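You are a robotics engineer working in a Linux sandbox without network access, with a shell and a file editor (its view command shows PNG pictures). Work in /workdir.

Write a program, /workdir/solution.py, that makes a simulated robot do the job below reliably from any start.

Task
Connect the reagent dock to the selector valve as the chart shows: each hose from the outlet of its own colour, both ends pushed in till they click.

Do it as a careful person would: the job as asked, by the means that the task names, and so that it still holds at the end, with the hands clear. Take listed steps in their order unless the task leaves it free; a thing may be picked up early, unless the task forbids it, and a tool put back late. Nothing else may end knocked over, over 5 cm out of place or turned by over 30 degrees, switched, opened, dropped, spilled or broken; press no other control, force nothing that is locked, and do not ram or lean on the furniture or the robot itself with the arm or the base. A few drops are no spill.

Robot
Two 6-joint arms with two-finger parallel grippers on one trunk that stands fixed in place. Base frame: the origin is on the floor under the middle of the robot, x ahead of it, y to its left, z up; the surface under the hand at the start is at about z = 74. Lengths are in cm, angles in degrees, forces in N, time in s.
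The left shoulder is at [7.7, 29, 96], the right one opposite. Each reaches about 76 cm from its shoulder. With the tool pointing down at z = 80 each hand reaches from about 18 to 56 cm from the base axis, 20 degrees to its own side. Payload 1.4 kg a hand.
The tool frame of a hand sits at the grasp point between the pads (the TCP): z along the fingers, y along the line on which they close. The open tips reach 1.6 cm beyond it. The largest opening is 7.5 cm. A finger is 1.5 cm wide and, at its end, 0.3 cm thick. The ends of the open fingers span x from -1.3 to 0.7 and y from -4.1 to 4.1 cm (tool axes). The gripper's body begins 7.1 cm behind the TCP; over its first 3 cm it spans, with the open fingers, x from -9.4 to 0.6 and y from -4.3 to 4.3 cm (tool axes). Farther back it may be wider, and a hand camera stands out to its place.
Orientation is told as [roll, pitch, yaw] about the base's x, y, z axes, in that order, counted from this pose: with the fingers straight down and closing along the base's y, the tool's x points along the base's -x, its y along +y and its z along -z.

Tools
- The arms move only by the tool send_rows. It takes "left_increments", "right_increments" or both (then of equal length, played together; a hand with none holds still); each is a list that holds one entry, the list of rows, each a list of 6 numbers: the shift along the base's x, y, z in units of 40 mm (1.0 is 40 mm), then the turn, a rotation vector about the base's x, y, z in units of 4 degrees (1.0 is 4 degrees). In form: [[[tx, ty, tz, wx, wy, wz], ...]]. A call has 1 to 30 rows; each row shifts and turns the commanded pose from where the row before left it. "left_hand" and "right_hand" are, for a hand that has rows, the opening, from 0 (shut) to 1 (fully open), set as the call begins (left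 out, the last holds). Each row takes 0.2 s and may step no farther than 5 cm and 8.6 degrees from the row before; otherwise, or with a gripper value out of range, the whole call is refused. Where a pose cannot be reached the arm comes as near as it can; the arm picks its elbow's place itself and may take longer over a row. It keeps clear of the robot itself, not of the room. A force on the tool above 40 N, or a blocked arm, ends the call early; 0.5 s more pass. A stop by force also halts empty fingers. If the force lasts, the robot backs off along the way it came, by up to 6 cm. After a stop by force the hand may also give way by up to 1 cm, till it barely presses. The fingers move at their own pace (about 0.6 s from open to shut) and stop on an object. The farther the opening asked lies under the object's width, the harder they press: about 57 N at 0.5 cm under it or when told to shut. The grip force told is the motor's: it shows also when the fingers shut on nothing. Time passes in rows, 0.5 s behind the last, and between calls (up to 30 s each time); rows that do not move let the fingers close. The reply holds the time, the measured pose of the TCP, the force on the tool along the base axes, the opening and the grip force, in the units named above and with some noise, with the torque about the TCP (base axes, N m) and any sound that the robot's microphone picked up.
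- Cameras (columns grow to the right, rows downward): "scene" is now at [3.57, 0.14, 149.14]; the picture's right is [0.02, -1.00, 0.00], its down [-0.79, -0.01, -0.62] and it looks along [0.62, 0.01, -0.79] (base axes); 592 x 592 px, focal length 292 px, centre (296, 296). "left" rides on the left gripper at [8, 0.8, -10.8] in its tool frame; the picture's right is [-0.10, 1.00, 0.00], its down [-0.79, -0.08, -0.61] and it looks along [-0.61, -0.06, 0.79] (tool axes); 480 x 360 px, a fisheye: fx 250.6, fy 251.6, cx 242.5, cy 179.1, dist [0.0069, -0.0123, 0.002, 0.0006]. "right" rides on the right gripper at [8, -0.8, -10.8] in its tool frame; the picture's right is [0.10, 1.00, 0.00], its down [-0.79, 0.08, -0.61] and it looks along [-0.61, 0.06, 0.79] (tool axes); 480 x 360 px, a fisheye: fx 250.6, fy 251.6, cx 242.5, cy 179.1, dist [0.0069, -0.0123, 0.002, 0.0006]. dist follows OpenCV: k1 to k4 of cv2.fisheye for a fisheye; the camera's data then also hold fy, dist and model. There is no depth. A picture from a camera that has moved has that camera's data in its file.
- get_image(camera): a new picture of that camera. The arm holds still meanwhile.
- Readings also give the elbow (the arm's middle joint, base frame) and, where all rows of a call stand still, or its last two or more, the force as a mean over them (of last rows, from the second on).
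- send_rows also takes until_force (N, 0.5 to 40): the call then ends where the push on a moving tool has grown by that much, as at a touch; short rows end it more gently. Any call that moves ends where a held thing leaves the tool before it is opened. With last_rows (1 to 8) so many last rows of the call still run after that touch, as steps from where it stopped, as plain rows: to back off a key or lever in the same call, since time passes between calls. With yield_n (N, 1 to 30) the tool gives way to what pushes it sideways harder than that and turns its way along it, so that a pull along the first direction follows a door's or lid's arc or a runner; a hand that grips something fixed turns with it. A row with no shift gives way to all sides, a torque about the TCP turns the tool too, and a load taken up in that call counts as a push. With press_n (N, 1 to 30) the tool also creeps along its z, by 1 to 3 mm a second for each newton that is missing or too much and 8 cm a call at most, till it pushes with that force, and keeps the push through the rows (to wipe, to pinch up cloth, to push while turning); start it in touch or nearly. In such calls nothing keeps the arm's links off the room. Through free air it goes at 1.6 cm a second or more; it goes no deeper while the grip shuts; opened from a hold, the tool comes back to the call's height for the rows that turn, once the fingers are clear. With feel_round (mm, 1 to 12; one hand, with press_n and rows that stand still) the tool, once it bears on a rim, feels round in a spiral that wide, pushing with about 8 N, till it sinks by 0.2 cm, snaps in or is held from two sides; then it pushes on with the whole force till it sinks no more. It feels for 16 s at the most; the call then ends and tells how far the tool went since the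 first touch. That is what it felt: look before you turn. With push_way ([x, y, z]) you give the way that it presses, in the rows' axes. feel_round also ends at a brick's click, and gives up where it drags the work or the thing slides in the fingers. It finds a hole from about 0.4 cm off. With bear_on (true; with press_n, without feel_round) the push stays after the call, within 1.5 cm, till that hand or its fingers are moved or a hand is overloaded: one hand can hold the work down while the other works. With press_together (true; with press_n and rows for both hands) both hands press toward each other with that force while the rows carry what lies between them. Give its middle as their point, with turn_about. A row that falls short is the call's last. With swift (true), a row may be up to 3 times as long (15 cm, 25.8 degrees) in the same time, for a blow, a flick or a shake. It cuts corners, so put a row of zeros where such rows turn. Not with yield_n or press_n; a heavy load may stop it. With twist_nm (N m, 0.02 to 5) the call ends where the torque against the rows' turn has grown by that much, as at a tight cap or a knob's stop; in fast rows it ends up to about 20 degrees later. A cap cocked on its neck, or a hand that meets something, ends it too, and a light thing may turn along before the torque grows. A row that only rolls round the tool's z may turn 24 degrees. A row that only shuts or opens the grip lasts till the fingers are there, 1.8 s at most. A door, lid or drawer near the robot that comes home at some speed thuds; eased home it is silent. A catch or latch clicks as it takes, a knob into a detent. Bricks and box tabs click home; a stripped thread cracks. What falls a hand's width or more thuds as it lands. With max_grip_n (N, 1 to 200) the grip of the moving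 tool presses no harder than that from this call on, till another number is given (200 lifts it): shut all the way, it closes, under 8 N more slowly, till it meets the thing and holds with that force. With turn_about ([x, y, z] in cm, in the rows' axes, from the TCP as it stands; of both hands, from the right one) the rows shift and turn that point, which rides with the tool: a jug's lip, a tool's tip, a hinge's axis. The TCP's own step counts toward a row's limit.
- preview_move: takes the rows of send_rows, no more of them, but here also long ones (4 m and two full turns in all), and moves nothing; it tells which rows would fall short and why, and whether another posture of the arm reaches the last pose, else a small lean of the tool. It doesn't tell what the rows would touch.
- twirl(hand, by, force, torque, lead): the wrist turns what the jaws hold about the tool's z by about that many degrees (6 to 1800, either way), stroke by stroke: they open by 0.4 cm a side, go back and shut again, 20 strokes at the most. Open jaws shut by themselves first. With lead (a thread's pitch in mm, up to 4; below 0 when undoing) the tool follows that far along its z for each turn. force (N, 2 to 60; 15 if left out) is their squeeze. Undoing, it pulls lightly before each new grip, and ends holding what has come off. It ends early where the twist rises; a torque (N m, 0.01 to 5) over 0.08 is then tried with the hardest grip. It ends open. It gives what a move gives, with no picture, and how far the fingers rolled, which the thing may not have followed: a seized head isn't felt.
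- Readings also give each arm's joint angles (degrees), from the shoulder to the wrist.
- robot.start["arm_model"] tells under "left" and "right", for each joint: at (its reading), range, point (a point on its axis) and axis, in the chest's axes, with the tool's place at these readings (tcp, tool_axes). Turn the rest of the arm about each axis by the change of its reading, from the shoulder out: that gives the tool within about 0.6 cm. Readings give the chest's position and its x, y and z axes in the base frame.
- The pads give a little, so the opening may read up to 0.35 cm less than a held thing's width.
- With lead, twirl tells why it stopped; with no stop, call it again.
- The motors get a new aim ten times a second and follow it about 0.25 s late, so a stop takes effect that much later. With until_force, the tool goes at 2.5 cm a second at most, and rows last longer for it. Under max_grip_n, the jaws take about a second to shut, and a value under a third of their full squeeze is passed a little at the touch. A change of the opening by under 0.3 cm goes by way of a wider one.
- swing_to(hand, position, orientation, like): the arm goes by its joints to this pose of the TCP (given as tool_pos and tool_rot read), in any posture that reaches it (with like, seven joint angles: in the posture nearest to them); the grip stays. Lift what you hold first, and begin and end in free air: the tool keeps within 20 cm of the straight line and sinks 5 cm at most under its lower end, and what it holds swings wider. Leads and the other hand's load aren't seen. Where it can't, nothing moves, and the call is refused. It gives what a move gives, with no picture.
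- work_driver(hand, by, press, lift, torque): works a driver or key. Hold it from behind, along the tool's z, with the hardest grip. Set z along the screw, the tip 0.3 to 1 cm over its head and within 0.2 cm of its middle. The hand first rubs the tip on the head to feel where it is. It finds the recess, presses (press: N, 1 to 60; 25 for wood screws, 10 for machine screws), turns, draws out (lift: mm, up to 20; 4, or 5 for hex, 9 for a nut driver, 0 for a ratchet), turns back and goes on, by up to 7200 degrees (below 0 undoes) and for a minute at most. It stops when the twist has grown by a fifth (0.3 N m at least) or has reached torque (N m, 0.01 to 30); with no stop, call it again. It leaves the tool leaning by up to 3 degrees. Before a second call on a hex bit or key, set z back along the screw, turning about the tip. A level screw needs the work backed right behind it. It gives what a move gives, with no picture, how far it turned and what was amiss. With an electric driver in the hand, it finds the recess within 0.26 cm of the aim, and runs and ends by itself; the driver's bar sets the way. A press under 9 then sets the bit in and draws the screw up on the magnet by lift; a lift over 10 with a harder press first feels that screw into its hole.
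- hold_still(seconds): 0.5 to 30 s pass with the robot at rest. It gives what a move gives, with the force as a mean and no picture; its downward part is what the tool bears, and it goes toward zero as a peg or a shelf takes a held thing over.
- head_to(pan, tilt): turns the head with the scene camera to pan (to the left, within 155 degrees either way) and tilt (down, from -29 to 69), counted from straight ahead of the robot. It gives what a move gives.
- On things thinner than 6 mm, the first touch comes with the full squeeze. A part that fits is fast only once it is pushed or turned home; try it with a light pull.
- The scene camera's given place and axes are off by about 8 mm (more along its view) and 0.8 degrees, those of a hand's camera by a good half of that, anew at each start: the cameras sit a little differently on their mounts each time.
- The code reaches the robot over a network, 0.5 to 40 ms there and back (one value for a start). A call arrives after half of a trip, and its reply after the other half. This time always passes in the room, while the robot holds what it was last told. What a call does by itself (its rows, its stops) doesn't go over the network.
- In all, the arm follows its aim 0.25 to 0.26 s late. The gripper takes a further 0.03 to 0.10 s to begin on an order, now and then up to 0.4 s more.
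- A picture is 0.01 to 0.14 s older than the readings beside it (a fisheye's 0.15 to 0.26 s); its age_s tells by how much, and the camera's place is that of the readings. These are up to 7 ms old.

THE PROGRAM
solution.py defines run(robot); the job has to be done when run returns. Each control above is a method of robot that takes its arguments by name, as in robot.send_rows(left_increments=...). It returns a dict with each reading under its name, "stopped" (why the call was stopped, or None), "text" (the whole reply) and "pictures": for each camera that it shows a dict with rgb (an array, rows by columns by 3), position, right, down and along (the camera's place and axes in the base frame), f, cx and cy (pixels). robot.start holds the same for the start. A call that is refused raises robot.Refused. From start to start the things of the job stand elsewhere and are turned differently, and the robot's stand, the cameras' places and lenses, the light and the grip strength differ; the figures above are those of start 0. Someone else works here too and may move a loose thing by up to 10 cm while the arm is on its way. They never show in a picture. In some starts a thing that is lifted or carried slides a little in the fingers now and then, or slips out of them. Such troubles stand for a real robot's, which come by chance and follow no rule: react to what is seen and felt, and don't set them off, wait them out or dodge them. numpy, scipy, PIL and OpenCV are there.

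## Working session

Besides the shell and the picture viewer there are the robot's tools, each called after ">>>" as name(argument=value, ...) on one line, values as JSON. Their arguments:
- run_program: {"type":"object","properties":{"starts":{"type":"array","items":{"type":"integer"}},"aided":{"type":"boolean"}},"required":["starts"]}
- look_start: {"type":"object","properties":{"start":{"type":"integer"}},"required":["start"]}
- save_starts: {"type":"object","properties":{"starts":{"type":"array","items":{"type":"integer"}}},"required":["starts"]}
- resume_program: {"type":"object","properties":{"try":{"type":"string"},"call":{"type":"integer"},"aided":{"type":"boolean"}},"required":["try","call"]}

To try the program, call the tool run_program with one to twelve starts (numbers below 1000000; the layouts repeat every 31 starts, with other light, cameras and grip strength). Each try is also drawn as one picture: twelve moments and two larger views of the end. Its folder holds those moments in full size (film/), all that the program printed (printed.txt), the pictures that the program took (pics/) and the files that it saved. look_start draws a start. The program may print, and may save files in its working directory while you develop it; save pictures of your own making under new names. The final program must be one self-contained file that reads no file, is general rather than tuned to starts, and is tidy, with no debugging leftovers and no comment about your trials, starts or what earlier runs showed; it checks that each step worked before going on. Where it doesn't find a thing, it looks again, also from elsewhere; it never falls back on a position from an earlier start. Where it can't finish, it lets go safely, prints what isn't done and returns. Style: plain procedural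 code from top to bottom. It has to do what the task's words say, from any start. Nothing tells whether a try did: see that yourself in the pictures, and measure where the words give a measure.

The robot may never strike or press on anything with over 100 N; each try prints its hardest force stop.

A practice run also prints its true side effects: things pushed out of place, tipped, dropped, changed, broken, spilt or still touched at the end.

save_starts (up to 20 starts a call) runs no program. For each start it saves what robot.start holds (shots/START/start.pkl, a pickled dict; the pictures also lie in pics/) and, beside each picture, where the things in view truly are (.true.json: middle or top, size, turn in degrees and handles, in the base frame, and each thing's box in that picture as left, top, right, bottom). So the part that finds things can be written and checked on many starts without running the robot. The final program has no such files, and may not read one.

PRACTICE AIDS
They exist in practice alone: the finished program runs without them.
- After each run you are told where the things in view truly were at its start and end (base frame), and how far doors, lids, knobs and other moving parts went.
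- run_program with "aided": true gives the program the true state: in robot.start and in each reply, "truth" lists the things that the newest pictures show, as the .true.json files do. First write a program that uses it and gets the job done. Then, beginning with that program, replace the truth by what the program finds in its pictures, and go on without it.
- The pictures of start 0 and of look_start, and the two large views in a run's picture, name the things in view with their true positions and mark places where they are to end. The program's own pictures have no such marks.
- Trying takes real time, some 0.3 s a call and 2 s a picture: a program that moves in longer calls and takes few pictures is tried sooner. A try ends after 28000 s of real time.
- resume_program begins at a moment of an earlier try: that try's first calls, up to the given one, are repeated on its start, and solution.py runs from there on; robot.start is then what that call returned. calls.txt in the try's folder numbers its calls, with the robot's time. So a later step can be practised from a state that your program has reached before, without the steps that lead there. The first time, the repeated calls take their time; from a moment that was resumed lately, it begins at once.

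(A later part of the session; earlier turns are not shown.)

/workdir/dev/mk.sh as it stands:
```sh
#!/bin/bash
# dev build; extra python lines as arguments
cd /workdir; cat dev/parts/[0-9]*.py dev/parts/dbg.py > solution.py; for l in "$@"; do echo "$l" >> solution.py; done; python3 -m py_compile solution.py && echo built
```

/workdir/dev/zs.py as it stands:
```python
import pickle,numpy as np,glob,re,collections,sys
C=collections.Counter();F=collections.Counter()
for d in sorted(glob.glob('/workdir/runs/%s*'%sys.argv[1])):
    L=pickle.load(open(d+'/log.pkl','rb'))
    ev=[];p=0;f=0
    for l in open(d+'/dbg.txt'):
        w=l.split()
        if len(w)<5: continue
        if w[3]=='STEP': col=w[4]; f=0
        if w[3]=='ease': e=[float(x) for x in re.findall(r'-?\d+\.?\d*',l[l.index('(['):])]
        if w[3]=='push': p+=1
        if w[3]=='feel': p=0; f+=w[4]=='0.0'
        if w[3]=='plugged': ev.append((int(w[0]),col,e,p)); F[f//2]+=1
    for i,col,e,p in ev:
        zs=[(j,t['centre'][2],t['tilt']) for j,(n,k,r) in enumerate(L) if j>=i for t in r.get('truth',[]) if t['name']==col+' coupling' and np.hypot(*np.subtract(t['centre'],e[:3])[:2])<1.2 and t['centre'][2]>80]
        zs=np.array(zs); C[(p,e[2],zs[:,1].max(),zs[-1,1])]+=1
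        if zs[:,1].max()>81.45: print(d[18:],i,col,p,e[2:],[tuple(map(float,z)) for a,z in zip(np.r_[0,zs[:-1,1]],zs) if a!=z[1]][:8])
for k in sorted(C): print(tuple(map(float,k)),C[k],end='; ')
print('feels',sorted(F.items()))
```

```bash
cd /workdir; sed -n 290,560p dev/parts/40_act.py
```

```text
    """Slides the nose forward over the place of a port under a light push. Returns the port once it has dropped in."""
    ahead, side = level(yaw), level(yaw + 90.0)
    start = port - 0.75 * ahead
    q, lead, top = posture(hand), np.zeros(2), -np.inf
    for step, along in enumerate(np.r_[0.0, np.arange(0.0, 1.7, 0.2), 1.6, 1.6]):
        place = start + (along + lead[0]) * ahead + lead[1] * side - 0.1 * UP
        wanted, _ = inverse(hand, *plug_pose(place, yaw, nose, tilt), q)
        aim, push = with_lead(hand, q, [wanted])[0], push_lead(hand, wanted, -4.0 * UP, nose)
        play({hand: [aim + push] if step else [aim + 0.3 * push, aim + 0.65 * push, aim + push]}, 1)
        q, off = wanted, nose_place(hand, nose) - start
        lead = np.clip(lead + 0.6 * np.array([along - off @ ahead, -off @ side]), [-0.3, -0.8], [1.5, 0.8])
        top = max(top, off[2])
        dbg('    feel', along, np.array([off @ ahead - .75, off @ side, off[2]]), truth(state['colour'] + ' coupling', port), lead)  # DBG
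        if off[2] < top - 0.22 or along - off @ ahead > 1.0:
            return start + [off[0], off[1], top]
        if off @ ahead > 1.35:
            break
    return None


def find_hole(hand, device, index, yaw, nose):
    """Sets the nose into a port. Returns where the port is, by how much the camera missed it, and its tilt."""
    across = np.array([level(yaw), level(yaw + 90.0)])
    for offsets in ((0.0, 0.27, -0.27), (0.0, -0.5, 0.5, -0.2, 0.2, -0.8, 0.8)):
        port, tilt = sight_port(hand, device, index, yaw, nose)
        for offset in offsets:
            if not holds(hand):
                raise Trouble("the coupling has slipped out")
            guess = port + (state[hand]["port_miss"] + [0.0, offset]) @ across
            go(hand, *plug_pose(nose_place(hand, nose) * [1, 1, 0] + (port[2] + 0.9) * UP, yaw, nose, tilt), step=1.0, rest=0)
            settle(hand, *plug_pose(guess - 0.75 * level(yaw) + 0.5 * UP, yaw, nose, tilt), 0.3)
            hole = feel_for_hole(hand, guess, yaw, nose, tilt)
            if hole is not None:
                return hole, across @ (hole - port), tilt
        go(hand, *plug_pose(nose_place(hand, nose) + 3.0 * UP, yaw, nose, tilt), step=1.5)
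    raise Trouble("the coupling did not find its port in the %s" % device["name"])


def brush_port(hand, hole, yaw, nose, tilt, heading):
    """Lifts the coupling off a hose that got under its shoulder, comes down elsewhere and sweeps across the port."""
    way, start = 1.9 * level(yaw + heading), hole - 0.75 * level(yaw)
    for place, step in ((hole + 5.0 * UP, 1.0), (hole + 5.0 * UP - way, 1.0), (hole + 0.25 * UP - way, 0.8),
                        (hole + 0.2 * UP + way, 0.8), (start + 0.2 * UP, 0.6)):
        go(hand, *plug_pose(place, yaw, nose, tilt), step=step, free=False)
        dbg('    brush', heading, nose_place(hand, nose) - hole, state['reading'][hand + '_force']); photo(hand)  # DBG


def push_home(hand, yaw, nose, tilt, forces):
    """Pushes the coupling down its port till it clicks, and takes the push off again."""
    place, axes = plug_pose(nose_place(hand, nose), yaw, nose, tilt)
    q, _ = inverse(hand, place, axes, posture(hand))
    push = push_lead(hand, q, -11.0 * UP, nose)
    push *= min(1.0, 6.5 / np.linalg.norm(forward(hand, q + push)[0] - place))
    try:
        play({hand: [q + part * push for part in (0.75, 1.0)]})
    except Trouble:
        dbg('    lead blocked')  # DBG
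        play({hand: [q + 0.5 * push]})
    for force in forces:
        # Leading the joints on keeps the push upright. A click that took more than the first push is pushed after.
        clicked, aim = state["clicked"], state[hand]["aim"]
        aims = [aim + part * push * (force < 25.0) for part in np.linspace(0.1, 0.6, 6)]
        take_reply(state["robot"].send_rows(**{hand + "_increments": [rows_through(hand, aims) + [[0.0] * 6] * 2]},
                                            press_n=force, push_way=[0.0, 0.0, -1.0]))
        state[hand]["aim"] = aims[-1]
        dbg('    push', nose_place(hand, nose), state['reading'][hand + '_force'], truth(state['colour'] + ' coupling', place), extra())  # DBG
        slid = np.linalg.norm((tool_pose(hand)[0] - place)[:2]) > 1.5
        if state["reading"]["stopped"] or slid or clicked or (state["clicked"] and force < 20.0):
            break
    for _ in range(3):
        if state["reading"]["stopped"]:
            break
        # A stop at a touch takes the whole push off: the commanded pose comes to lie where the tool is.
        take_reply(state["robot"].send_rows(**{hand + "_increments": [[[0.0, 0.0, -0.1, 0.0, 0.0, 0.0]] * 10]},
                                            until_force=0.5))
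    state[hand]["aim"] = posture(hand)
    dbg('    ease', nose_place(hand, nose), state['reading'][hand + '_force'], truth(state['colour'] + ' coupling', place))  # DBG


def let_go(hand):
    """Opens the fingers and backs them away from a plugged coupling."""
    play({hand: []}, 3, **{hand + "_hand": 0.36})
    place, axes = tool_pose(hand)
    go(hand, place - 6.0 * axes[:, 2] + UP, axes, step=2.0, rest=0)


def plug(coupling, grip, name):
    """Takes a coupling from the table and pushes it into its port till it clicks."""
    hand, colour, device = grip["hand"], coupling["colour"], state["devices"][name]
    index, yaw = device["port"][colour], plug_yaw(hand, name, colour)
    seen = take(coupling, grip)
    place, axes = tool_pose(hand)
    along = np.array([np.cos(np.radians(GRIP_TILT)), 0.0, np.sin(np.radians(GRIP_TILT))])
    nose = axes.T @ (seen["middle"] + (BODY / 2 + NOSE) * level(seen["heading"]) - place)
    nose[1] = np.clip(nose[1], -0.12, 0.12)
    dbg('  held', axes.T @ (seen['middle'] - place), 'ahead', (seen['middle'] - place) @ level(seen['heading']), 'below', (place - seen['middle'])[2], 'nose', nose, 'gap', gap(hand))  # DBG
    if not 0.25 < (nose - FINGERTIP) @ along - NOSE < 1.5 or gap(hand) < 1.1:
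        raise Trouble("the %s coupling sits badly in the fingers" % colour)
    toward = unit((ports_of(device)[index] - place) * [0, 1, 0])
    lifted = place + (CLEAR - place[2]) * UP + 2.0 * toward
    go(hand, place + 3.0 * UP, axes, step=1.5, rest=0)
    go(hand, lifted, axes, rest=0)
    if tool_pose(hand)[0][2] < CLEAR - 4.0:
        lay_down(hand, grip, seen, axes.T @ (seen["middle"] - place))
        raise Trouble("the %s hose is caught" % colour)
    arm, state["clicked"] = state[hand], False
    hole, miss, tilt = find_hole(hand, device, index, yaw, nose)
    for heading in (180.0, 100.0, -100.0, 180.0, None):
        push_home(hand, yaw, nose, tilt, (17.0,) if heading else (17.0, 23.0, 28.0))
        if state["clicked"]:
            break
        if not heading:
            raise Trouble("the %s coupling does not click into the %s" % (colour, name))
        brush_port(hand, hole, yaw, nose, tilt, heading)
        if feel_for_hole(hand, hole, yaw, nose, tilt) is None:
            hole, miss, tilt = find_hole(hand, device, index, yaw, nose)
    arm["plugged"] += 1
    arm["port_miss"] += (np.clip(miss, -0.7, 0.7) - arm["port_miss"]) / (arm["plugged"] + 0.3)
    dbg('  plugged', miss, arm['port_miss'])  # DBG
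    state["open"][colour].remove(name)
    let_go(hand)


def recover(hand, coupling, name, picture):
    """After a failed step: lays down what the hand still holds, and opens it."""
    place, axes = tool_pose(hand)
    grip = dict(hand=hand, tilt=GRIP_TILT, flip=False, lean=0.0, cost=0.0)
    if holds(hand) and place[2] > TABLE + 4.0:
        spot = next((spot for spot in good_spots(coupling, name, picture) if grip_cost(spot, grip) < np.inf), coupling)
        down, down_axes, _ = grip_pose(spot, grip)
        try:
            go(hand, place + max(CLEAR - place[2], 0.0) * UP, axes, rest=0)
            sweep_to(hand, down + (CLEAR - down[2]) * UP, down_axes)
            lay_down(hand, grip, spot, down_axes.T @ (spot["middle"] - down))
        except Trouble as trouble:
            print("While laying a coupling down:", trouble)
    play({hand: [posture(hand)]}, 3, **{hand + "_hand": 0.4})


# ---------------------------------------------------------------- the job

def get_ready():
    """Learns where the hands' cameras really sit, and takes both hands aside."""
    for hand in HANDS:
        state[hand] = build_arm(state["robot"].start, hand)
    unknown = list(HANDS)
    for pitch in (-65.0, -50.0, -35.0):
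        play({hand: line_to(hand, np.array([42.0, 22.0 * SIDE[hand], 110.0]), tool_axes(0, pitch, 0), posture(hand))
              for hand in HANDS}, 4, left_hand=0.0, right_hand=0.0)
        backgrounds = {hand: photo(hand) for hand in unknown}
        play({hand: [] for hand in HANDS}, 6, left_hand=1.0, right_hand=1.0)
        for hand, background in backgrounds.items():
            moved = camera_shift(hand, background)
            dbg('camera shift', hand, moved)  # DBG
            if moved is not None:
                state[hand]["camera_shift"] = moved
                unknown.remove(hand)
        if not unknown:
            break
    play({hand: line_to(hand, PARK[hand], tool_axes(0, PARK_PITCH, 0), posture(hand)) for hand in HANDS}, 2,
         left_hand=0.45, right_hand=0.45)


def survey():
    """Finds the dock, the valve and each colour's two ports."""
    for pan, tilt in ((0, 52), (8, 44), (-8, 58), (16, 50), (-16, 50)):
        take_reply(state["robot"].head_to(pan=pan, tilt=tilt))
        picture = photo("scene")
        dock, valve = find_device(picture, "dock"), find_device(picture, "valve")
        if dock and valve:
            dock["port"], valve["port"] = outlet_colours(picture, dock), read_chart(picture, dock)
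            dbg('survey', dock, valve)  # DBG
            if dock["port"] and valve["port"]:
                state.update(devices=dict(dock=dock, valve=valve), head=(pan, tilt))
                return
    raise Trouble("the dock, the valve or the chart could not be made out")


def follow_devices(picture):
    """Notes where a device stands now if it has clearly moved."""
    for name, device in state["devices"].items():
        found = find_device(picture, name)
        dbg('  follow', name, found and (found['middle'] - device['middle'], found['facing'] - device['facing'], round(found['score'] / device['score'], 2)))  # DBG
        if found and found["score"] > 0.75 * device["score"] and np.abs(ports_of(found) - ports_of(device)).max() > 0.9:
            state["devices"][name] = dict(found, port=device["port"], score=device["score"])


def views():
    """Pictures of the table: from the head, then with the head turned, then from each hand."""
    picture = photo("scene")
    follow_devices(picture)
    yield picture
    pan, tilt = state["head"]
    for aside in (15, -15):
        take_reply(state["robot"].head_to(pan=pan + aside, tilt=tilt + 5))
        picture = photo("scene")
        take_reply(state["robot"].head_to(pan=pan, tilt=tilt))
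        yield picture
    for hand, device in zip(HANDS, state["devices"].values()):
        over = device["middle"] + (device["width"] / 2 + 8.0) * SIDE[hand] * level(device["facing"] + 90.0)
        sweep_to(hand, over + [-6.0, 0.0, 18.0], tool_axes(0, 10.0, 0), rest=3)
        picture = photo(hand)
        park(hand)
        yield picture


def do_step(picture, coupling, name, grip):
    """Plugs a coupling in, or else puts it where it can be taken. False if neither can be tried."""
    options = [(grip["cost"], plug, grip, name)] if grip else []
    if not grip or grip["cost"] > 4.5:
        moving = plan_shift(coupling, name, picture)
        options += [(4.5 + moving[0]["cost"] / 2.0, shift, *moving)] if moving else []
    state['colour'] = coupling['colour']  # DBG
    if not options:
        dbg('STEP', coupling['colour'], name, coupling['middle'], coupling['heading'], None, 'true', truth(coupling['colour'] + ' coupling', coupling['middle']))  # DBG
        return False
    _, action, grip, *details = min(options, key=lambda option: option[0])
    dbg('STEP', coupling['colour'], name, coupling['middle'], coupling['heading'], grip, action.__name__, (details[0]['middle'], details[0]['heading']) if action is shift else '', 'true', truth(coupling['colour'] + ' coupling', coupling['middle']))  # DBG
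    state["tries"][coupling["colour"]] += 1
    state["notes"].append(dict(colour=coupling["colour"], middle=coupling["middle"], tried=coupling.get("tried", []) + [grip]))
    try:
        action(coupling, grip, *details)
    except Trouble as trouble:
        print("Trying again:", trouble)
        dbg('TROUBLE', trouble)  # DBG
        recover(grip["hand"], coupling, name, picture)
    park(grip["hand"])
    dump()  # DBG
    return True


def connect_one():
    """Looks at the table and does the next step. False if it sees nothing that it could do."""
    for picture in views():
        for step in next_steps(picture):
            if do_step(picture, step["coupling"], step["name"], step["grip"]):
                return True
    return False


def run(robot):
    robot = Spy(robot)  # DBG
    state.update(robot=robot, reading=robot.start, clicked=False, notes=[], tries=dict.fromkeys(COLOURS, 0),
                 open={colour: list(DEVICES) for colour in COLOURS})
    try:  # DBG
        work()  # DBG
    finally:  # DBG
        dbg('END', state['open'], state['tries']); dump()  # DBG


def work():  # DBG
    try:
        get_ready()
        survey()
        free_trapped_hose()
        while any(state["open"].values()) and connect_one():
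            pass
    except Trouble as trouble:
        print("Giving up:", trouble)
        dbg('GIVE UP', trouble)  # DBG
    photo('scene')  # DBG
    for colour, names in state["open"].items():
        for name in names:
            print("Not done: the %s hose is not in the %s." % (colour, name))
```

```bash
cd /workdir; dev/mk.sh
```

```text
built
```

>>> run_program(starts=[18,29,30,57,55,48,69,53,75,46,80,24], aided=true)

```text
start 18: the program ran to its end; ended at 748 s after 572 calls; force stops 0; side effects: none; picture: runs/045_start18/film.png
truly, at the start (base frame, cm): blue hose middle [31.7, 12.0, 74.3]; blue coupling middle [32.0, 39.3, 74.7], turned 1.0 degrees; blue coupling middle [32.0, -15.3, 74.6], turned 0.0 degrees; green hose middle [38.6, -0.6, 74.3]; green coupling middle [39.9, 26.7, 74.7], turned -1.0 degrees; green coupling middle [37.7, -27.8, 74.6], turned -2.0 degrees; red hose middle [27.5, 3.8, 74.3]; red coupling middle [28.2, 31.0, 74.7], turned 0.0 degrees; red coupling middle [27.4, -23.5, 74.6], turned -1.0 degrees; purple hose middle [45.6, 17.3, 74.3]; purple coupling middle [49.1, 44.3, 74.6], turned -5.0 degrees; purple coupling middle [42.4, -9.7, 74.6], turned -7.0 degrees; orange hose middle [35.1, 11.0, 74.3]; orange coupling middle [35.4, 38.3, 74.7], turned 1.0 degrees; orange coupling middle [35.4, -16.3, 74.6], turned 0.0 degrees; reagent dock middle [53.2, 24.8, 77.3], turned -85.0 degrees
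truly, at the end (base frame, cm): blue hose middle [51.9, 19.3, 84.8]; blue coupling middle [52.5, 35.0, 81.4], turned -165.0 degrees; blue coupling middle [49.8, -0.5, 81.4], turned -165.0 degrees; green hose middle [55.7, 11.0, 87.5]; green coupling middle [52.0, 29.8, 81.4], turned -166.0 degrees; green coupling middle [48.7, -8.8, 81.4], turned -166.0 degrees; red hose middle [52.3, 18.5, 84.6]; red coupling middle [51.4, 24.6, 81.4], turned -166.0 degrees; red coupling middle [50.4, 3.7, 81.4], turned -166.0 degrees; purple hose middle [55.8, 4.1, 86.4]; purple coupling middle [50.9, 19.5, 81.4], turned 150.0 degrees; purple coupling middle [48.1, -12.9, 81.4], turned -121.0 degrees; orange hose middle [48.2, 3.5, 81.6]; orange coupling middle [50.4, 14.3, 81.4], turned 147.0 degrees; orange coupling middle [49.3, -4.6, 81.4], turned -167.0 degrees; head block middle [30.0, 62.6, 74.7], turned -90.0 degrees
Trying again: the arm was stopped: stopped in row 8 (left hand): the held thing left the tool; the commanded pose is now the measured one

start 29: the program ran to its end; ended at 618 s after 443 calls; force stops 0; side effects: none; picture: runs/045_start29/film.png
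truly, at the start (base frame, cm): blue hose middle [36.0, -9.5, 74.3]; blue coupling middle [37.1, 17.7, 74.7], turned -1.0 degrees; blue coupling middle [35.4, -36.7, 74.6], turned -2.0 degrees; green hose middle [45.5, -9.1, 74.3]; green coupling middle [44.4, 18.0, 74.7], turned 4.0 degrees; green coupling middle [48.2, -36.1, 74.6], turned 7.0 degrees; red hose middle [28.6, 0.3, 74.3]; red coupling middle [28.8, 27.5, 74.7], turned 1.0 degrees; red coupling middle [28.8, -27.0, 74.6], turned 0.0 degrees; purple hose middle [46.8, 4.5, 74.3]; purple coupling middle [45.2, 31.8, 74.6], turned -179.0 degrees; purple coupling middle [49.3, -22.7, 74.7], turned -171.0 degrees; orange hose middle [39.6, 1.3, 74.3]; orange coupling middle [38.8, 28.6, 74.7], turned 3.0 degrees; orange coupling middle [40.9, -25.9, 74.6], turned 2.0 degrees; head block middle [35.0, 52.6, 74.7], turned -90.0 degrees
truly, at the end (base frame, cm): blue hose middle [54.9, 7.3, 85.5]; blue coupling middle [54.3, 24.5, 81.4], turned 153.0 degrees; blue coupling middle [54.3, -11.4, 81.4], turned -161.0 degrees; green hose middle [59.3, 0.5, 87.9]; green coupling middle [54.4, 19.3, 81.4], turned -157.0 degrees; green coupling middle [53.7, -19.8, 81.4], turned -161.0 degrees; red hose middle [53.2, 8.1, 82.2]; red coupling middle [54.5, 14.1, 81.5], turned -156.0 degrees; red coupling middle [54.6, -7.2, 81.4], turned -161.0 degrees; purple hose middle [60.6, -6.3, 86.4]; purple coupling middle [54.6, 8.9, 81.4], turned -161.0 degrees; purple coupling middle [53.4, -24.0, 81.4], turned -164.0 degrees; orange hose middle [51.8, -7.2, 81.2]; orange coupling middle [54.7, 3.7, 81.4], turned 158.0 degrees; orange coupling middle [54.0, -15.6, 81.4], turned -163.0 degrees; head block middle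 [35.0, 52.6, 74.7], turned -90.0 degrees

start 30: the program ran to its end; ended at 954 s after 730 calls; force stops 0; side effects: none; picture: runs/045_start30/film.png
truly, at the start (base frame, cm): blue hose middle [40.8, 5.0, 74.4]; blue coupling middle [35.5, 30.9, 74.7], turned 2.0 degrees; blue coupling middle [48.5, -20.6, 74.6], turned 6.0 degrees; green hose middle [44.7, 7.6, 74.4]; green coupling middle [44.2, 34.7, 74.6], turned -178.0 degrees; green coupling middle [41.7, -19.3, 74.7], turned 177.0 degrees; red hose middle [31.6, 13.3, 74.3]; red coupling middle [29.1, 40.5, 74.7], turned 7.0 degrees; red coupling middle [34.6, -13.7, 74.6], turned 6.0 degrees; purple hose middle [46.9, 20.1, 74.3]; purple coupling middle [47.3, 47.4, 74.7], turned 0.0 degrees; purple coupling middle [47.2, -7.1, 74.6], turned 2.0 degrees; orange hose middle [40.5, 18.6, 74.3]; orange coupling middle [38.1, 45.5, 74.7], turned 10.0 degrees; orange coupling middle [40.2, -8.0, 74.6], turned 9.0 degrees; reagent dock middle [58.3, 30.3, 77.3], turned -88.0 degrees
truly, at the end (base frame, cm): blue hose middle [56.8, 20.7, 86.0]; blue coupling middle [53.7, 40.5, 81.4], turned 69.0 degrees; blue coupling middle [54.5, 3.6, 81.4], turned -114.0 degrees; green hose middle [58.4, 16.0, 88.3]; green coupling middle [53.9, 35.3, 81.4], turned -111.0 degrees; green coupling middle [54.0, -4.8, 81.4], turned 154.0 degrees; red hose middle [52.3, 22.2, 81.5]; red coupling middle [54.1, 30.1, 81.4], turned 159.0 degrees; red coupling middle [54.7, 7.8, 81.4], turned -157.0 degrees; purple hose middle [60.4, 9.0, 86.0]; purple coupling middle [54.3, 24.9, 81.4], turned 153.0 degrees; purple coupling middle [53.7, -9.0, 81.4], turned -110.0 degrees; orange hose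 middle [55.1, 9.8, 80.8]; orange coupling middle [54.4, 19.7, 81.4], turned -156.0 degrees; orange coupling middle [54.2, -0.6, 81.4], turned -160.0 degrees
Trying again: the blue coupling does not click into the valve
Trying again: the red coupling does not click into the valve

start 57: the program ran to its end; ended at 1139 s after 822 calls; force stops 0; side effects: none; picture: runs/045_start57/film.png
truly, at the start (base frame, cm): blue hose middle [37.3, 7.3, 74.4]; blue coupling middle [37.0, 34.5, 74.7], turned 1.0 degrees; blue coupling middle [43.3, -18.5, 75.1], turned 30.0 degrees; green hose middle [43.5, 3.0, 74.2]; green coupling middle [43.8, 30.3, 74.7], turned 1.0 degrees; green coupling middle [43.8, -24.2, 74.7], turned 7.0 degrees; red hose middle [31.4, 3.8, 74.3]; red coupling middle [32.6, 31.1, 74.7], turned -1.0 degrees; red coupling middle [30.6, -23.4, 74.6], turned -2.0 degrees; purple hose middle [41.5, -3.8, 74.3]; purple coupling middle [47.1, 21.8, 74.7], turned 13.0 degrees; purple coupling middle [35.1, -29.8, 74.6], turned -4.0 degrees; orange hose middle [41.8, -7.3, 74.4]; orange coupling middle [40.8, 20.0, 74.7], turned 1.0 degrees; orange coupling middle [43.8, -34.4, 74.6], turned 4.0 degrees; reagent dock middle [58.5, 21.4, 77.3], turned -92.0 degrees
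truly, at the end (base frame, cm): blue hose middle [52.4, 11.4, 80.8]; blue coupling middle [54.6, 31.9, 81.4], turned -162.0 degrees; blue coupling middle [55.9, -8.9, 81.1], turned -64.0 degrees; green hose middle [51.0, 6.4, 80.0]; green coupling middle [54.4, 26.7, 81.4], turned -161.0 degrees; green coupling middle [53.9, -13.9, 81.4], turned -159.0 degrees; red hose middle [51.4, 13.0, 81.2]; red coupling middle [54.3, 21.5, 81.4], turned -162.0 degrees; red coupling middle [54.6, -1.4, 81.4], turned -160.0 degrees; purple hose middle [51.6, 1.1, 80.9]; purple coupling middle [54.1, 16.4, 81.4], turned -165.0 degrees; purple coupling middle [53.7, -18.1, 81.4], turned 156.0 degrees; orange hose middle [54.3, -1.5, 81.7]; orange coupling middle [53.9, 11.1, 81.4], turned 153.0 degrees; orange coupling middle [54.2, -9.8, 81.4], turned 175.0 degrees; head block middle [35.0, 57.6, 74.7], turned -90.0 degrees
Trying again: the fingers did not get behind the purple coupling
Trying again: the arm was stopped: stopped in row 2 (left hand): the held thing left the tool; the commanded pose is now the measured one
Trying again: the fingers did not get behind the purple coupling
Trying again: the arm was stopped: stopped in row 2 (left hand): the held thing left the tool; the commanded pose is now the measured one
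Trying again: the fingers did not get the blue coupling
Trying again: the arm was stopped: stopped in row 2 (right hand): the held thing left the tool; the commanded pose is now the measured one
Not done: the blue hose is not in the valve.

start 55: the program ran to its end; ended at 1705 s after 1296 calls; force stops 0; side effects: none; picture: runs/045_start55/film.png
truly, at the start (base frame, cm): blue hose middle [39.0, 26.8, 74.3]; blue coupling middle [43.4, 53.7, 74.7], turned -8.0 degrees; blue coupling middle [36.1, -0.1, 74.7], turned -3.0 degrees; green hose middle [38.7, 5.5, 74.3]; green coupling middle [42.7, 32.5, 74.7], turned -7.0 degrees; green coupling middle [35.1, -21.4, 74.6], turned -6.0 degrees; red hose middle [33.9, 14.6, 74.7]; red coupling middle [32.7, 41.7, 74.6], turned 2.0 degrees; red coupling middle [41.1, -11.0, 74.6], turned 29.0 degrees; purple hose middle [47.7, 10.6, 74.3]; purple coupling middle [48.1, 37.8, 74.7], turned 0.0 degrees; purple coupling middle [47.8, -16.7, 74.6], turned 0.0 degrees; orange hose middle [35.4, 7.3, 74.3]; orange coupling middle [29.9, 33.5, 74.6], turned 25.0 degrees; orange coupling middle [40.7, -19.3, 74.6], turned 4.0 degrees; reagent dock middle [58.4, 29.2, 77.3], turned -94.0 degrees
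truly, at the end (base frame, cm): blue hose middle [52.7, 21.2, 80.8]; blue coupling middle [54.8, 39.9, 81.4], turned 93.0 degrees; blue coupling middle [57.6, 5.6, 81.4], turned -147.0 degrees; green hose middle [52.6, 15.4, 80.5]; green coupling middle [54.5, 34.7, 81.4], turned 152.0 degrees; green coupling middle [55.3, -2.5, 81.4], turned -175.0 degrees; red hose middle [50.0, 16.3, 77.4]; red coupling middle [54.2, 29.5, 81.4], turned -72.0 degrees; red coupling middle [50.3, -6.7, 74.6], turned 175.0 degrees; purple hose middle [54.0, 9.3, 81.8]; purple coupling middle [53.8, 24.3, 81.4], turned 155.0 degrees; purple coupling middle [54.1, -6.5, 81.4], turned -168.0 degrees; orange hose middle [51.9, 10.0, 80.2]; orange coupling middle [53.4, 19.1, 81.4], turned -70.0 degrees; orange coupling middle [56.5, 1.5, 81.4], turned 99.0 degrees
Trying again: the fingers did not get behind the red coupling
Trying again: the fingers do not get down round the red coupling
Trying again: the fingers did not get behind the red coupling
Trying again: the fingers did not get the red coupling
Trying again: the coupling did not find its port in the valve
Trying again: the blue coupling does not click into the valve
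Trying again: the blue coupling does not click into the valve
Not done: the red hose is not in the valve.

start 48: the program ran to its end; ended at 728 s after 542 calls; force stops 0; side effects: none; picture: runs/045_start48/film.png
truly, at the start (base frame, cm): blue hose middle [28.8, 0.8, 74.3]; blue coupling middle [25.4, 27.9, 74.7], turned 15.0 degrees; blue coupling middle [32.3, -26.3, 74.6], turned 5.0 degrees; green hose middle [38.5, 8.0, 74.3]; green coupling middle [38.8, 35.3, 74.7], turned 1.0 degrees; green coupling middle [38.8, -19.3, 74.6], turned 0.0 degrees; red hose middle [25.8, 9.4, 74.3]; red coupling middle [26.6, 36.7, 74.7], turned 0.0 degrees; red coupling middle [25.5, -17.8, 74.6], turned -1.0 degrees; purple hose middle [43.6, 5.7, 74.3]; purple coupling middle [43.8, 33.0, 74.7], turned 1.0 degrees; purple coupling middle [43.8, -21.5, 74.6], turned 0.0 degrees; orange hose middle [33.9, 10.6, 74.3]; orange coupling middle [33.6, 37.9, 74.7], turned 2.0 degrees; orange coupling middle [34.6, -16.6, 74.6], turned 1.0 degrees; reagent dock middle [53.9, 24.3, 77.3], turned -91.0 degrees
truly, at the end (base frame, cm): blue hose middle [47.2, 16.8, 81.4]; blue coupling middle [49.9, 34.8, 81.4], turned 110.0 degrees; blue coupling middle [47.3, -0.8, 81.4], turned -157.0 degrees; green hose middle [53.5, 11.3, 88.0]; green coupling middle [49.8, 29.6, 81.4], turned -158.0 degrees; green coupling middle [47.3, -9.2, 81.4], turned -157.0 degrees; red hose middle [46.1, 17.1, 80.8]; red coupling middle [49.6, 24.4, 81.4], turned -161.0 degrees; red coupling middle [47.3, 3.4, 81.4], turned -161.0 degrees; purple hose middle [55.3, 3.3, 86.2]; purple coupling middle [49.5, 19.2, 81.4], turned 156.0 degrees; purple coupling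 middle [47.3, -13.4, 81.4], turned -156.0 degrees; orange hose middle [44.1, 8.0, 79.9]; orange coupling middle [49.4, 14.0, 81.4], turned 155.0 degrees; orange coupling middle [47.3, -5.0, 81.4], turned -159.0 degrees; head block middle [30.0, 62.6, 74.7], turned -90.0 degrees

start 69: the program ran to its end; ended at 1046 s after 809 calls; force stops 1, the hardest at 40 N; side effects: none; picture: runs/045_start69/film.png
truly, at the start (base frame, cm): blue hose middle [31.7, 17.0, 74.3]; blue coupling middle [32.0, 44.3, 74.7], turned 1.0 degrees; blue coupling middle [32.0, -10.3, 74.6], turned 0.0 degrees; green hose middle [41.1, 5.5, 74.3]; green coupling middle [40.3, 32.7, 74.7], turned 3.0 degrees; green coupling middle [42.3, -21.7, 74.6], turned 2.0 degrees; red hose middle [25.3, 10.0, 74.3]; red coupling middle [27.9, 37.2, 74.7], turned -4.0 degrees; red coupling middle [23.2, -17.1, 74.6], turned -5.0 degrees; purple hose middle [46.4, 23.3, 74.3]; purple coupling middle [50.3, 50.3, 74.7], turned -7.0 degrees; purple coupling middle [46.8, -3.5, 74.6], turned 12.0 degrees; orange hose middle [36.8, 14.6, 74.3]; orange coupling middle [38.0, 41.9, 74.7], turned -1.0 degrees; orange coupling middle [36.1, -12.6, 74.6], turned -2.0 degrees; reagent dock middle [53.7, 29.6, 77.3], turned -86.0 degrees
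truly, at the end (base frame, cm): blue hose middle [48.2, 22.9, 81.6]; blue coupling middle [50.9, 40.2, 81.4], turned -167.0 degrees; blue coupling middle [51.0, 4.6, 81.4], turned -162.0 degrees; green hose middle [55.9, 16.1, 87.5]; green coupling middle [50.4, 35.1, 81.4], turned -168.0 degrees; green coupling middle [50.3, -3.8, 81.4], turned -151.0 degrees; red hose middle [49.1, 23.9, 83.0]; red coupling middle [49.8, 29.9, 81.4], turned -166.0 degrees; red coupling middle [51.4, 8.8, 81.4], turned -162.0 degrees; purple hose middle [56.2, 9.3, 86.6]; purple coupling middle [49.2, 24.7, 81.4], turned 149.0 degrees; purple coupling middle [50.0, -8.0, 81.4], turned -116.0 degrees; orange hose middle [48.2, 8.0, 81.1]; orange coupling middle [48.7, 19.6, 81.4], turned 151.0 degrees; orange coupling middle [50.7, 0.4, 81.4], turned -163.0 degrees; reagent dock middle [54.0, 29.5, 77.3], turned -96.0 degrees

start 53: the program ran to its end; ended at 885 s after 698 calls; force stops 0; side effects: none; picture: runs/045_start53/film.png
truly, at the start (base frame, cm): blue hose middle [37.1, 20.4, 74.4]; blue coupling middle [34.9, 46.4, 74.7], turned -11.0 degrees; blue coupling middle [43.2, -5.6, 74.6], turned 0.0 degrees; green hose middle [39.1, 3.0, 74.3]; green coupling middle [40.8, 29.4, 74.7], turned -18.0 degrees; green coupling middle [40.4, -23.8, 74.6], turned -3.0 degrees; red hose middle [33.8, 17.8, 74.3]; red coupling middle [39.5, 44.2, 74.7], turned -3.0 degrees; red coupling middle [28.6, -8.9, 74.6], turned -11.0 degrees; purple hose middle [43.6, -0.1, 74.3]; purple coupling middle [42.4, 27.2, 74.7], turned 2.0 degrees; purple coupling middle [45.5, -27.2, 74.6], turned 4.0 degrees; orange hose middle [39.5, 19.6, 74.4]; orange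 coupling middle [44.8, 46.4, 74.7], turned -10.0 degrees; orange coupling middle [34.9, -7.1, 74.6], turned -3.0 degrees; reagent dock middle [53.5, 24.2, 77.3], turned -86.0 degrees
truly, at the end (base frame, cm): blue hose middle [48.1, 16.2, 81.7]; blue coupling middle [48.5, 34.3, 81.4], turned -152.0 degrees; blue coupling middle [51.6, -0.9, 81.4], turned 112.0 degrees; green hose middle [48.8, 10.5, 81.6]; green coupling middle [48.9, 29.1, 81.4], turned -149.0 degrees; green coupling middle [51.0, -9.3, 81.4], turned -160.0 degrees; red hose middle [59.2, 14.2, 85.8]; red coupling middle [49.3, 23.9, 81.4], turned 159.0 degrees; red coupling middle [51.9, 3.3, 81.4], turned -158.0 degrees; purple hose middle [48.6, 3.5, 80.9]; purple coupling middle [49.7, 18.7, 81.4], turned 153.0 degrees; purple coupling middle [50.7, -13.5, 81.4], turned 155.0 degrees; orange hose middle [49.9, 11.1, 83.8]; orange coupling middle [50.0, 13.5, 81.4], turned -105.0 degrees; orange coupling middle [51.4, -5.1, 81.4], turned 25.0 degrees; head block middle [30.0, 62.6, 74.7], turned -90.0 degrees

start 75: the program ran to its end; ended at 830 s after 623 calls; force stops 0; side effects: none; picture: runs/045_start75/film.png
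truly, at the start (base frame, cm): blue hose middle [31.6, 17.0, 74.4]; blue coupling middle [32.0, 44.3, 74.7], turned 1.0 degrees; blue coupling middle [32.0, -10.2, 74.6], turned 0.0 degrees; green hose middle [38.5, 8.2, 74.3]; green coupling middle [37.7, 35.5, 74.7], turned 2.0 degrees; green coupling middle [40.1, -19.0, 74.6], turned 3.0 degrees; red hose middle [26.3, 7.8, 74.3]; red coupling middle [27.9, 35.0, 74.7], turned -2.0 degrees; red coupling middle [25.4, -19.4, 74.6], turned -4.0 degrees; purple hose middle [45.6, 21.8, 74.2]; purple coupling middle [48.4, 48.9, 74.7], turned -10.0 degrees; purple coupling middle [43.3, -5.3, 74.6], turned -5.0 degrees; orange hose middle [31.8, 18.8, 74.3]; orange coupling middle [38.5, 44.9, 74.7], turned -13.0 degrees; orange coupling middle [33.6, -5.1, 74.7], turned 42.0 degrees; reagent dock middle [51.6, 30.5, 77.3], turned -90.0 degrees
truly, at the end (base frame, cm): blue hose middle [48.0, 21.6, 81.7]; blue coupling middle [51.6, 41.8, 81.4], turned 58.0 degrees; blue coupling middle [49.1, 5.9, 81.4], turned -155.0 degrees; green hose middle [54.5, 17.8, 88.5]; green coupling middle [50.7, 36.7, 81.4], turned -176.0 degrees; green coupling middle [48.8, -2.4, 81.4], turned -160.0 degrees; red hose middle [49.8, 18.5, 82.3]; red coupling middle [49.7, 31.6, 81.5], turned 108.0 degrees; red coupling middle [49.3, 10.1, 81.4], turned -160.0 degrees; purple hose middle [54.7, 11.2, 86.0]; purple coupling middle [48.8, 26.5, 81.4], turned 147.0 degrees; purple coupling middle [48.6, -6.6, 81.4], turned -105.0 degrees; orange hose middle [45.5, 13.3, 80.0]; orange coupling middle [47.9, 21.3, 81.4], turned 149.0 degrees; orange coupling middle [49.0, 1.8, 81.4], turned -113.0 degrees; reagent dock middle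 [53.9, 30.8, 77.3], turned -100.0 degrees
Trying again: the orange coupling sits badly in the fingers

start 46: the program ran to its end; ended at 644 s after 481 calls; force stops 0; side effects: none; picture: runs/045_start46/film.png
truly, at the start (base frame, cm): blue hose middle [28.4, 5.6, 74.3]; blue coupling middle [27.3, 32.8, 74.7], turned 4.0 degrees; blue coupling middle [29.9, -21.6, 74.6], turned 3.0 degrees; green hose middle [38.5, -2.0, 74.3]; green coupling middle [38.8, 25.3, 74.7], turned 1.0 degrees; green coupling middle [38.8, -29.3, 74.6], turned 0.0 degrees; red hose middle [23.2, -6.5, 74.3]; red coupling middle [24.4, 20.8, 74.7], turned -1.0 degrees; red coupling middle [22.5, -33.7, 74.6], turned -2.0 degrees; purple hose middle [42.9, 7.3, 74.3]; purple coupling middle [45.8, 34.4, 74.7], turned -5.0 degrees; purple coupling middle [40.4, -19.8, 74.6], turned -6.0 degrees; orange hose middle [34.8, 5.2, 74.3]; orange coupling middle [34.0, 32.4, 74.7], turned 3.0 degrees; orange coupling middle [36.1, -22.0, 74.6], turned 2.0 degrees; reagent dock middle [53.3, 13.8, 77.3], turned -85.0 degrees
truly, at the end (base frame, cm): blue hose middle [50.6, 9.3, 86.0]; blue coupling middle [48.1, 23.8, 81.4], turned -155.0 degrees; blue coupling middle [48.8, -11.5, 81.4], turned -159.0 degrees; green hose middle [51.4, -1.0, 83.3]; green coupling middle [48.6, 18.6, 81.4], turned 165.0 degrees; green coupling middle [48.6, -19.9, 81.4], turned -160.0 degrees; red hose middle [48.6, 8.8, 84.6]; red coupling middle [49.0, 13.4, 81.4], turned -153.0 degrees; red coupling middle [48.9, -7.3, 81.4], turned -160.0 degrees; purple hose middle [54.0, -5.6, 85.4]; purple coupling middle [49.5, 8.2, 81.4], turned 162.0 degrees; purple coupling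 middle [48.5, -24.1, 81.4], turned -92.0 degrees; orange hose middle [58.1, -5.4, 85.4]; orange coupling middle [49.9, 3.1, 81.4], turned 162.0 degrees; orange coupling middle [48.7, -15.7, 81.4], turned -114.0 degrees; head block middle [30.0, 52.6, 74.7], turned -90.0 degrees

start 80: the program ran to its end; ended at 859 s after 661 calls; force stops 0; side effects: none; picture: runs/045_start80/film.png
truly, at the start (base frame, cm): blue hose middle [31.7, 12.0, 74.3]; blue coupling middle [32.0, 39.3, 74.7], turned 1.0 degrees; blue coupling middle [32.0, -15.3, 74.6], turned 0.0 degrees; green hose middle [38.6, -0.6, 74.3]; green coupling middle [39.9, 26.7, 74.7], turned -1.0 degrees; green coupling middle [37.7, -27.8, 74.6], turned -2.0 degrees; red hose middle [27.5, 3.8, 74.3]; red coupling middle [28.2, 31.0, 74.7], turned 0.0 degrees; red coupling middle [27.4, -23.5, 74.6], turned -1.0 degrees; purple hose middle [45.6, 17.3, 74.3]; purple coupling middle [49.1, 44.3, 74.6], turned -5.0 degrees; purple coupling middle [42.4, -9.7, 74.6], turned -7.0 degrees; orange hose middle [35.1, 11.0, 74.3]; orange coupling middle [35.4, 38.3, 74.7], turned 1.0 degrees; orange coupling middle [35.4, -16.3, 74.6], turned 0.0 degrees; reagent dock middle [53.2, 24.8, 77.3], turned -85.0 degrees
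truly, at the end (base frame, cm): blue hose middle [49.5, 18.8, 84.6]; blue coupling middle [51.6, 36.2, 81.4], turned -171.0 degrees; blue coupling middle [49.9, -0.5, 81.4], turned -164.0 degrees; green hose middle [54.0, 11.5, 88.3]; green coupling middle [50.3, 31.2, 81.4], turned 180.0 degrees; green coupling middle [48.7, -8.8, 81.4], turned -165.0 degrees; red hose middle [46.2, 16.0, 81.2]; red coupling middle [49.0, 26.2, 81.3], turned -176.0 degrees; red coupling middle [50.4, 3.7, 81.4], turned -166.0 degrees; purple hose middle [52.6, 4.2, 84.8]; purple coupling middle [47.7, 21.1, 81.4], turned 79.0 degrees; purple coupling middle [48.1, -12.9, 81.4], turned -111.0 degrees; orange hose middle [48.4, 5.7, 80.7]; orange coupling middle [46.5, 16.1, 81.4], turned 141.0 degrees; orange coupling middle [49.3, -4.6, 81.4], turned -120.0 degrees; head block middle [30.0, 62.6, 74.7], turned -90.0 degrees
Trying again: the purple coupling does not click into the dock

start 24: the program ran to its end; ended at 1466 s after 1130 calls; force stops 0; side effects: none; picture: runs/045_start24/film.png
truly, at the start (base frame, cm): blue hose middle [39.0, 26.8, 74.3]; blue coupling middle [43.4, 53.7, 74.7], turned -8.0 degrees; blue coupling middle [36.1, -0.1, 74.7], turned -3.0 degrees; green hose middle [38.7, 5.5, 74.3]; green coupling middle [42.7, 32.5, 74.7], turned -7.0 degrees; green coupling middle [35.1, -21.4, 74.6], turned -6.0 degrees; red hose middle [33.9, 14.6, 74.7]; red coupling middle [32.7, 41.7, 74.6], turned 2.0 degrees; red coupling middle [41.1, -11.0, 74.6], turned 29.0 degrees; purple hose middle [47.7, 10.6, 74.3]; purple coupling middle [48.1, 37.8, 74.7], turned 0.0 degrees; purple coupling middle [47.8, -16.7, 74.6], turned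 0.0 degrees; orange hose middle [35.4, 7.3, 74.3]; orange coupling middle [29.9, 33.5, 74.6], turned 25.0 degrees; orange coupling middle [40.7, -19.3, 74.6], turned 4.0 degrees; reagent dock middle [58.4, 29.2, 77.3], turned -94.0 degrees
truly, at the end (base frame, cm): blue hose middle [53.1, 21.0, 81.4]; blue coupling middle [54.9, 39.9, 81.4], turned 21.0 degrees; blue coupling middle [57.7, 5.6, 81.4], turned -86.0 degrees; green hose middle [53.1, 16.1, 81.3]; green coupling middle [54.5, 34.7, 81.4], turned 156.0 degrees; green coupling middle [55.3, -2.5, 81.4], turned -172.0 degrees; red hose middle [52.2, 18.4, 80.3]; red coupling middle [58.8, 9.6, 81.4], turned 112.0 degrees; purple hose middle [54.7, 8.5, 81.1]; purple coupling middle [53.8, 24.3, 81.4], turned 155.0 degrees; purple coupling middle [54.1, -6.5, 81.4], turned -161.0 degrees; orange hose middle [52.4, 12.3, 80.4]; orange coupling middle [53.4, 19.1, 81.4], turned -78.0 degrees; orange coupling middle [56.4, 1.6, 81.4], turned 149.0 degrees; head block middle [35.0, 67.6, 74.7], turned -90.0 degrees
Trying again: the fingers did not get behind the red coupling
Trying again: the fingers did not get behind the red coupling
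Trying again: the fingers did not get the red coupling
Trying again: the coupling did not find its port in the valve
```

```bash
cd /workdir; python3 dev/zs.py 045 2>&1 | tail -30; grep -E "STEP|TROUBLE|END|UNDER|GIVE" runs/045_start57/dbg.txt | cut -c1-330
```

```text
start29 437 red 1 [81.5, -156.0, 2.0] [(437.0, 81.5, 2.0)]
start75 617 red 1 [81.5, 105.0, 1.0] [(617.0, 81.5, 1.0)]
(1.0, 81.3, 81.4, 81.3) 1; (1.0, 81.3, 81.4, 81.4) 19; (1.0, 81.4, 81.4, 81.4) 95; (1.0, 81.5, 81.5, 81.5) 2; (3.0, 81.4, 81.4, 81.4) 1; feels [(1, 91), (2, 9), (3, 13), (4, 3), (7, 1), (10, 1)]
  10    19   10.2 UNDER 0.0
  11    33   10.2 STEP green valve [ 42.1 -24.   74.7] -83.14 {'hand': 'right', 'tilt': 27.0, 'flip': False, 'lean': 0.0, 'cost': np.float64(0.0)} plug  true ([43.8, -24.2, 74.7], 7.0, 92)
  50   139   73.9 STEP green dock [41.85 27.5  74.7 ] 92.53 {'hand': 'left', 'tilt': 27.0, 'flip': False, 'lean': 0.0, 'cost': np.float64(0.0)} plug  true ([43.2, 27.8, 74.6], -179.0, 90)
  90   239  130.1 STEP purple valve [ 33.1 -29.5  74.7] -91.96 {'hand': 'right', 'tilt': 27.0, 'flip': False, 'lean': 0.0, 'cost': np.float64(0.0)} plug  true ([34.6, -29.8, 74.7], 177.0, 89)
 130   350  188.8 STEP purple dock [49.85 18.25 74.7 ] 92.0 {'hand': 'left', 'tilt': 0.0, 'flip': False, 'lean': -26.0, 'cost': 3.666666666666667, 'tight': 'body'} shift (array([42.6, 24.2, 74.7]), 92.36335384099254) true ([50.9, 18.3, 74.9], 170.0, 78)
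 144   399  213.2 TROUBLE the fingers did not get behind the purple coupling
 149   413  221.5 STEP purple dock [49.85 18.25 74.7 ] 87.17 {'hand': 'left', 'tilt': 0.0, 'flip': True, 'lean': 26.0, 'cost': 3.666666666666667, 'tight': 'body'} shift (array([43.6, 24.2, 74.7]), 86.74570386963441) true ([50.9, 18.9, 74.8], 173.0, 84)
 163   449  245.7 TROUBLE the arm was stopped: stopped in row 2 (left hand): the held thing left the tool; the commanded pose is now the measured one
 168   465  254.3 STEP purple dock [49.85 18.25 74.7 ] 88.95 {'hand': 'left', 'tilt': 12.0, 'flip': False, 'lean': -26.0, 'cost': 4.266666666666667, 'tight': 'body'} shift (array([42.6, 22.2, 74.7]), 92.20951629380845) true ([50.9, 19.2, 74.8], 174.0, 84)
 183   511  278.9 TROUBLE the fingers did not get behind the purple coupling
 188   525  287.1 STEP purple dock [49.6 19.5 74.7] 77.25 {'hand': 'left', 'tilt': 0.0, 'flip': False, 'lean': -26.0, 'cost': 3.666666666666667, 'tight': 'body'} shift (array([44.6, 20.2, 74.7]), 78.28940115820744) true ([50.8, 19.7, 74.7], 170.0, 87)
 202   558  311.1 TROUBLE the arm was stopped: stopped in row 2 (left hand): the held thing left the tool; the commanded pose is now the measured one
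 207   571  319.6 STEP purple dock [49.6 19.5 74.7] 87.08 {'hand': 'left', 'tilt': 0.0, 'flip': True, 'lean': 26.0, 'cost': 3.666666666666667, 'tight': 'body'} shift (array([43.6, 24.2, 74.7]), 86.90040345255953) true ([50.9, 20.3, 74.8], 173.0, 86)
 231   639  356.4 STEP purple dock [46.6  24.25 74.7 ] 108.12 {'hand': 'left', 'tilt': -12.0, 'flip': False, 'lean': -20.0, 'cost': 2.2666666666666666} shift (array([33.6, 22.2, 74.7]), 127.3552586599059) true ([47.7, 24.6, 74.6], -165.0, 90)
 257   718  391.7 STEP purple dock [38.1 20.5 74.7] 145.26 {'hand': 'left', 'tilt': 0.0, 'flip': False, 'lean': 0.0, 'cost': 0.0} shift (array([34.6, 20.2, 74.7]), 152.4765570643816) true ([39.1, 20.6, 75.1], -123.0, 83)
 284   801  425.2 STEP purple dock [38.1 20.5 74.7] 158.25 {'hand': 'left', 'tilt': -12.0, 'flip': False, 'lean': 0.0, 'cost': 0.6} shift (array([34.6, 22.2, 74.7]), 157.3912155160579) true ([38.7, 20.0, 74.7], -116.0, 88)
 311   865  460.8 STEP purple dock [38.1 20.5 74.7] 159.04 {'hand': 'left', 'tilt': 0.0, 'flip': False, 'lean': -10.0, 'cost': 0.8333333333333334} shift (array([34.6, 22.2, 74.7]), 158.02564844966244) true ([39.3, 19.9, 74.7], -115.0, 89)
 336   928  493.2 STEP purple dock [38.1 20.5 74.7] 153.92 {'hand': 'left', 'tilt': 0.0, 'flip': False, 'lean': 10.0, 'cost': 0.8333333333333334} shift (array([34.6, 22.2, 74.7]), 153.95441360654857) true ([39.3, 20.7, 74.7], -121.0, 89)
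 361   982  524.8 STEP orange dock [42.35 21.25 74.7 ] 98.19 {'hand': 'left', 'tilt': 27.0, 'flip': False, 'lean': 0.0, 'cost': np.float64(0.0)} plug  true ([43.7, 21.5, 74.6], 10.0, 90)
 414  1159  593.3 STEP orange valve [ 41.85 -30.25  74.7 ] -106.12 {'hand': 'right', 'tilt': 27.0, 'flip': False, 'lean': 21.0, 'cost': np.float64(2.625)} plug  true ([43.5, -30.4, 74.7], 162.0, 90)
 475  1324  672.1 STEP purple dock [40.6 15.5 74.7] -135.78 {'hand': 'left', 'tilt': 0.0, 'flip': False, 'lean': 0.0, 'cost': 0.0} shift (array([36.6, 16.2, 74.7]), -128.50312196619313) true ([41.6, 15.2, 74.7], 137.0, 89)
 501  1381  707.3 STEP purple dock [37.6 16.5 74.7] -140.7 {'hand': 'left', 'tilt': 0.0, 'flip': False, 'lean': 0.0, 'cost': 0.0} shift (array([35.6, 14.2, 74.7]), -139.0680981796574) true ([38.7, 16.4, 74.7], -53.0, 90)
 526  1428  740.8 STEP purple dock [37.6 16.5 74.7] -129.02 {'hand': 'left', 'tilt': 27.0, 'flip': False, 'lean': 8.0, 'cost': np.float64(1.0)} plug  true ([39.4, 15.4, 74.7], -41.0, 90)
 584  1598  812.3 STEP blue valve [ 42.85 -16.    74.7 ] -109.96 {'hand': 'right', 'tilt': 0.0, 'flip': False, 'lean': 0.0, 'cost': 0.0} shift (array([ 39.6, -15.8,  74.7]), -103.05359797470152) true ([44.5, -16.2, 74.6], 158.0, 90)
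 609  1661  844.9 STEP blue valve [ 40.35 -15.75  74.7 ] -118.16 {'hand': 'left', 'tilt': 27.0, 'flip': False, 'lean': 21.0, 'cost': np.float64(2.625)} plug  true ([41.6, -16.0, 74.6], 150.0, 90)
 623  1691  866.4 TROUBLE the fingers did not get the blue coupling
 628  1707  875.1 STEP blue valve [ 40.35 -15.75  74.7 ] -115.05 {'hand': 'right', 'tilt': 27.0, 'flip': False, 'lean': 15.0, 'cost': np.float64(1.875)} plug  true ([42.9, -16.5, 74.6], 154.0, 90)
 659  1826  916.0 TROUBLE the arm was stopped: stopped in row 2 (right hand): the held thing left the tool; the commanded pose is now the measured one
 664  1840  923.6 STEP blue dock [35.1 33.5 74.7] 113.56 {'hand': 'left', 'tilt': 27.0, 'flip': False, 'lean': 0.0, 'cost': np.float64(0.0)} plug  true ([36.2, 33.6, 74.7], -157.0, 90)
 705  1934  979.9 STEP red valve [ 29.1  -23.25  74.7 ] -88.76 {'hand': 'right', 'tilt': 27.0, 'flip': False, 'lean': 0.0, 'cost': np.float64(0.0)} plug  true ([30.6, -23.4, 74.6], -2.0, 90)
 747  2005 1038.5 STEP blue valve [50.85  6.   74.7 ] 75.19 None true ([55.9, -8.9, 81.1], -64.0, 75)
 747  2005 1038.5 STEP red dock [29.35 29.   74.7 ] 115.71 {'hand': 'left', 'tilt': 27.0, 'flip': False, 'lean': 0.0, 'cost': np.float64(0.0)} plug  true ([30.5, 29.1, 74.6], -156.0, 90)
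 822  2183 1138.1 END {'blue': ['valve'], 'green': [], 'red': [], 'purple': [], 'orange': []} {'blue': 4, 'green': 2, 'red': 2, 'purple': 14, 'orange': 2}
```

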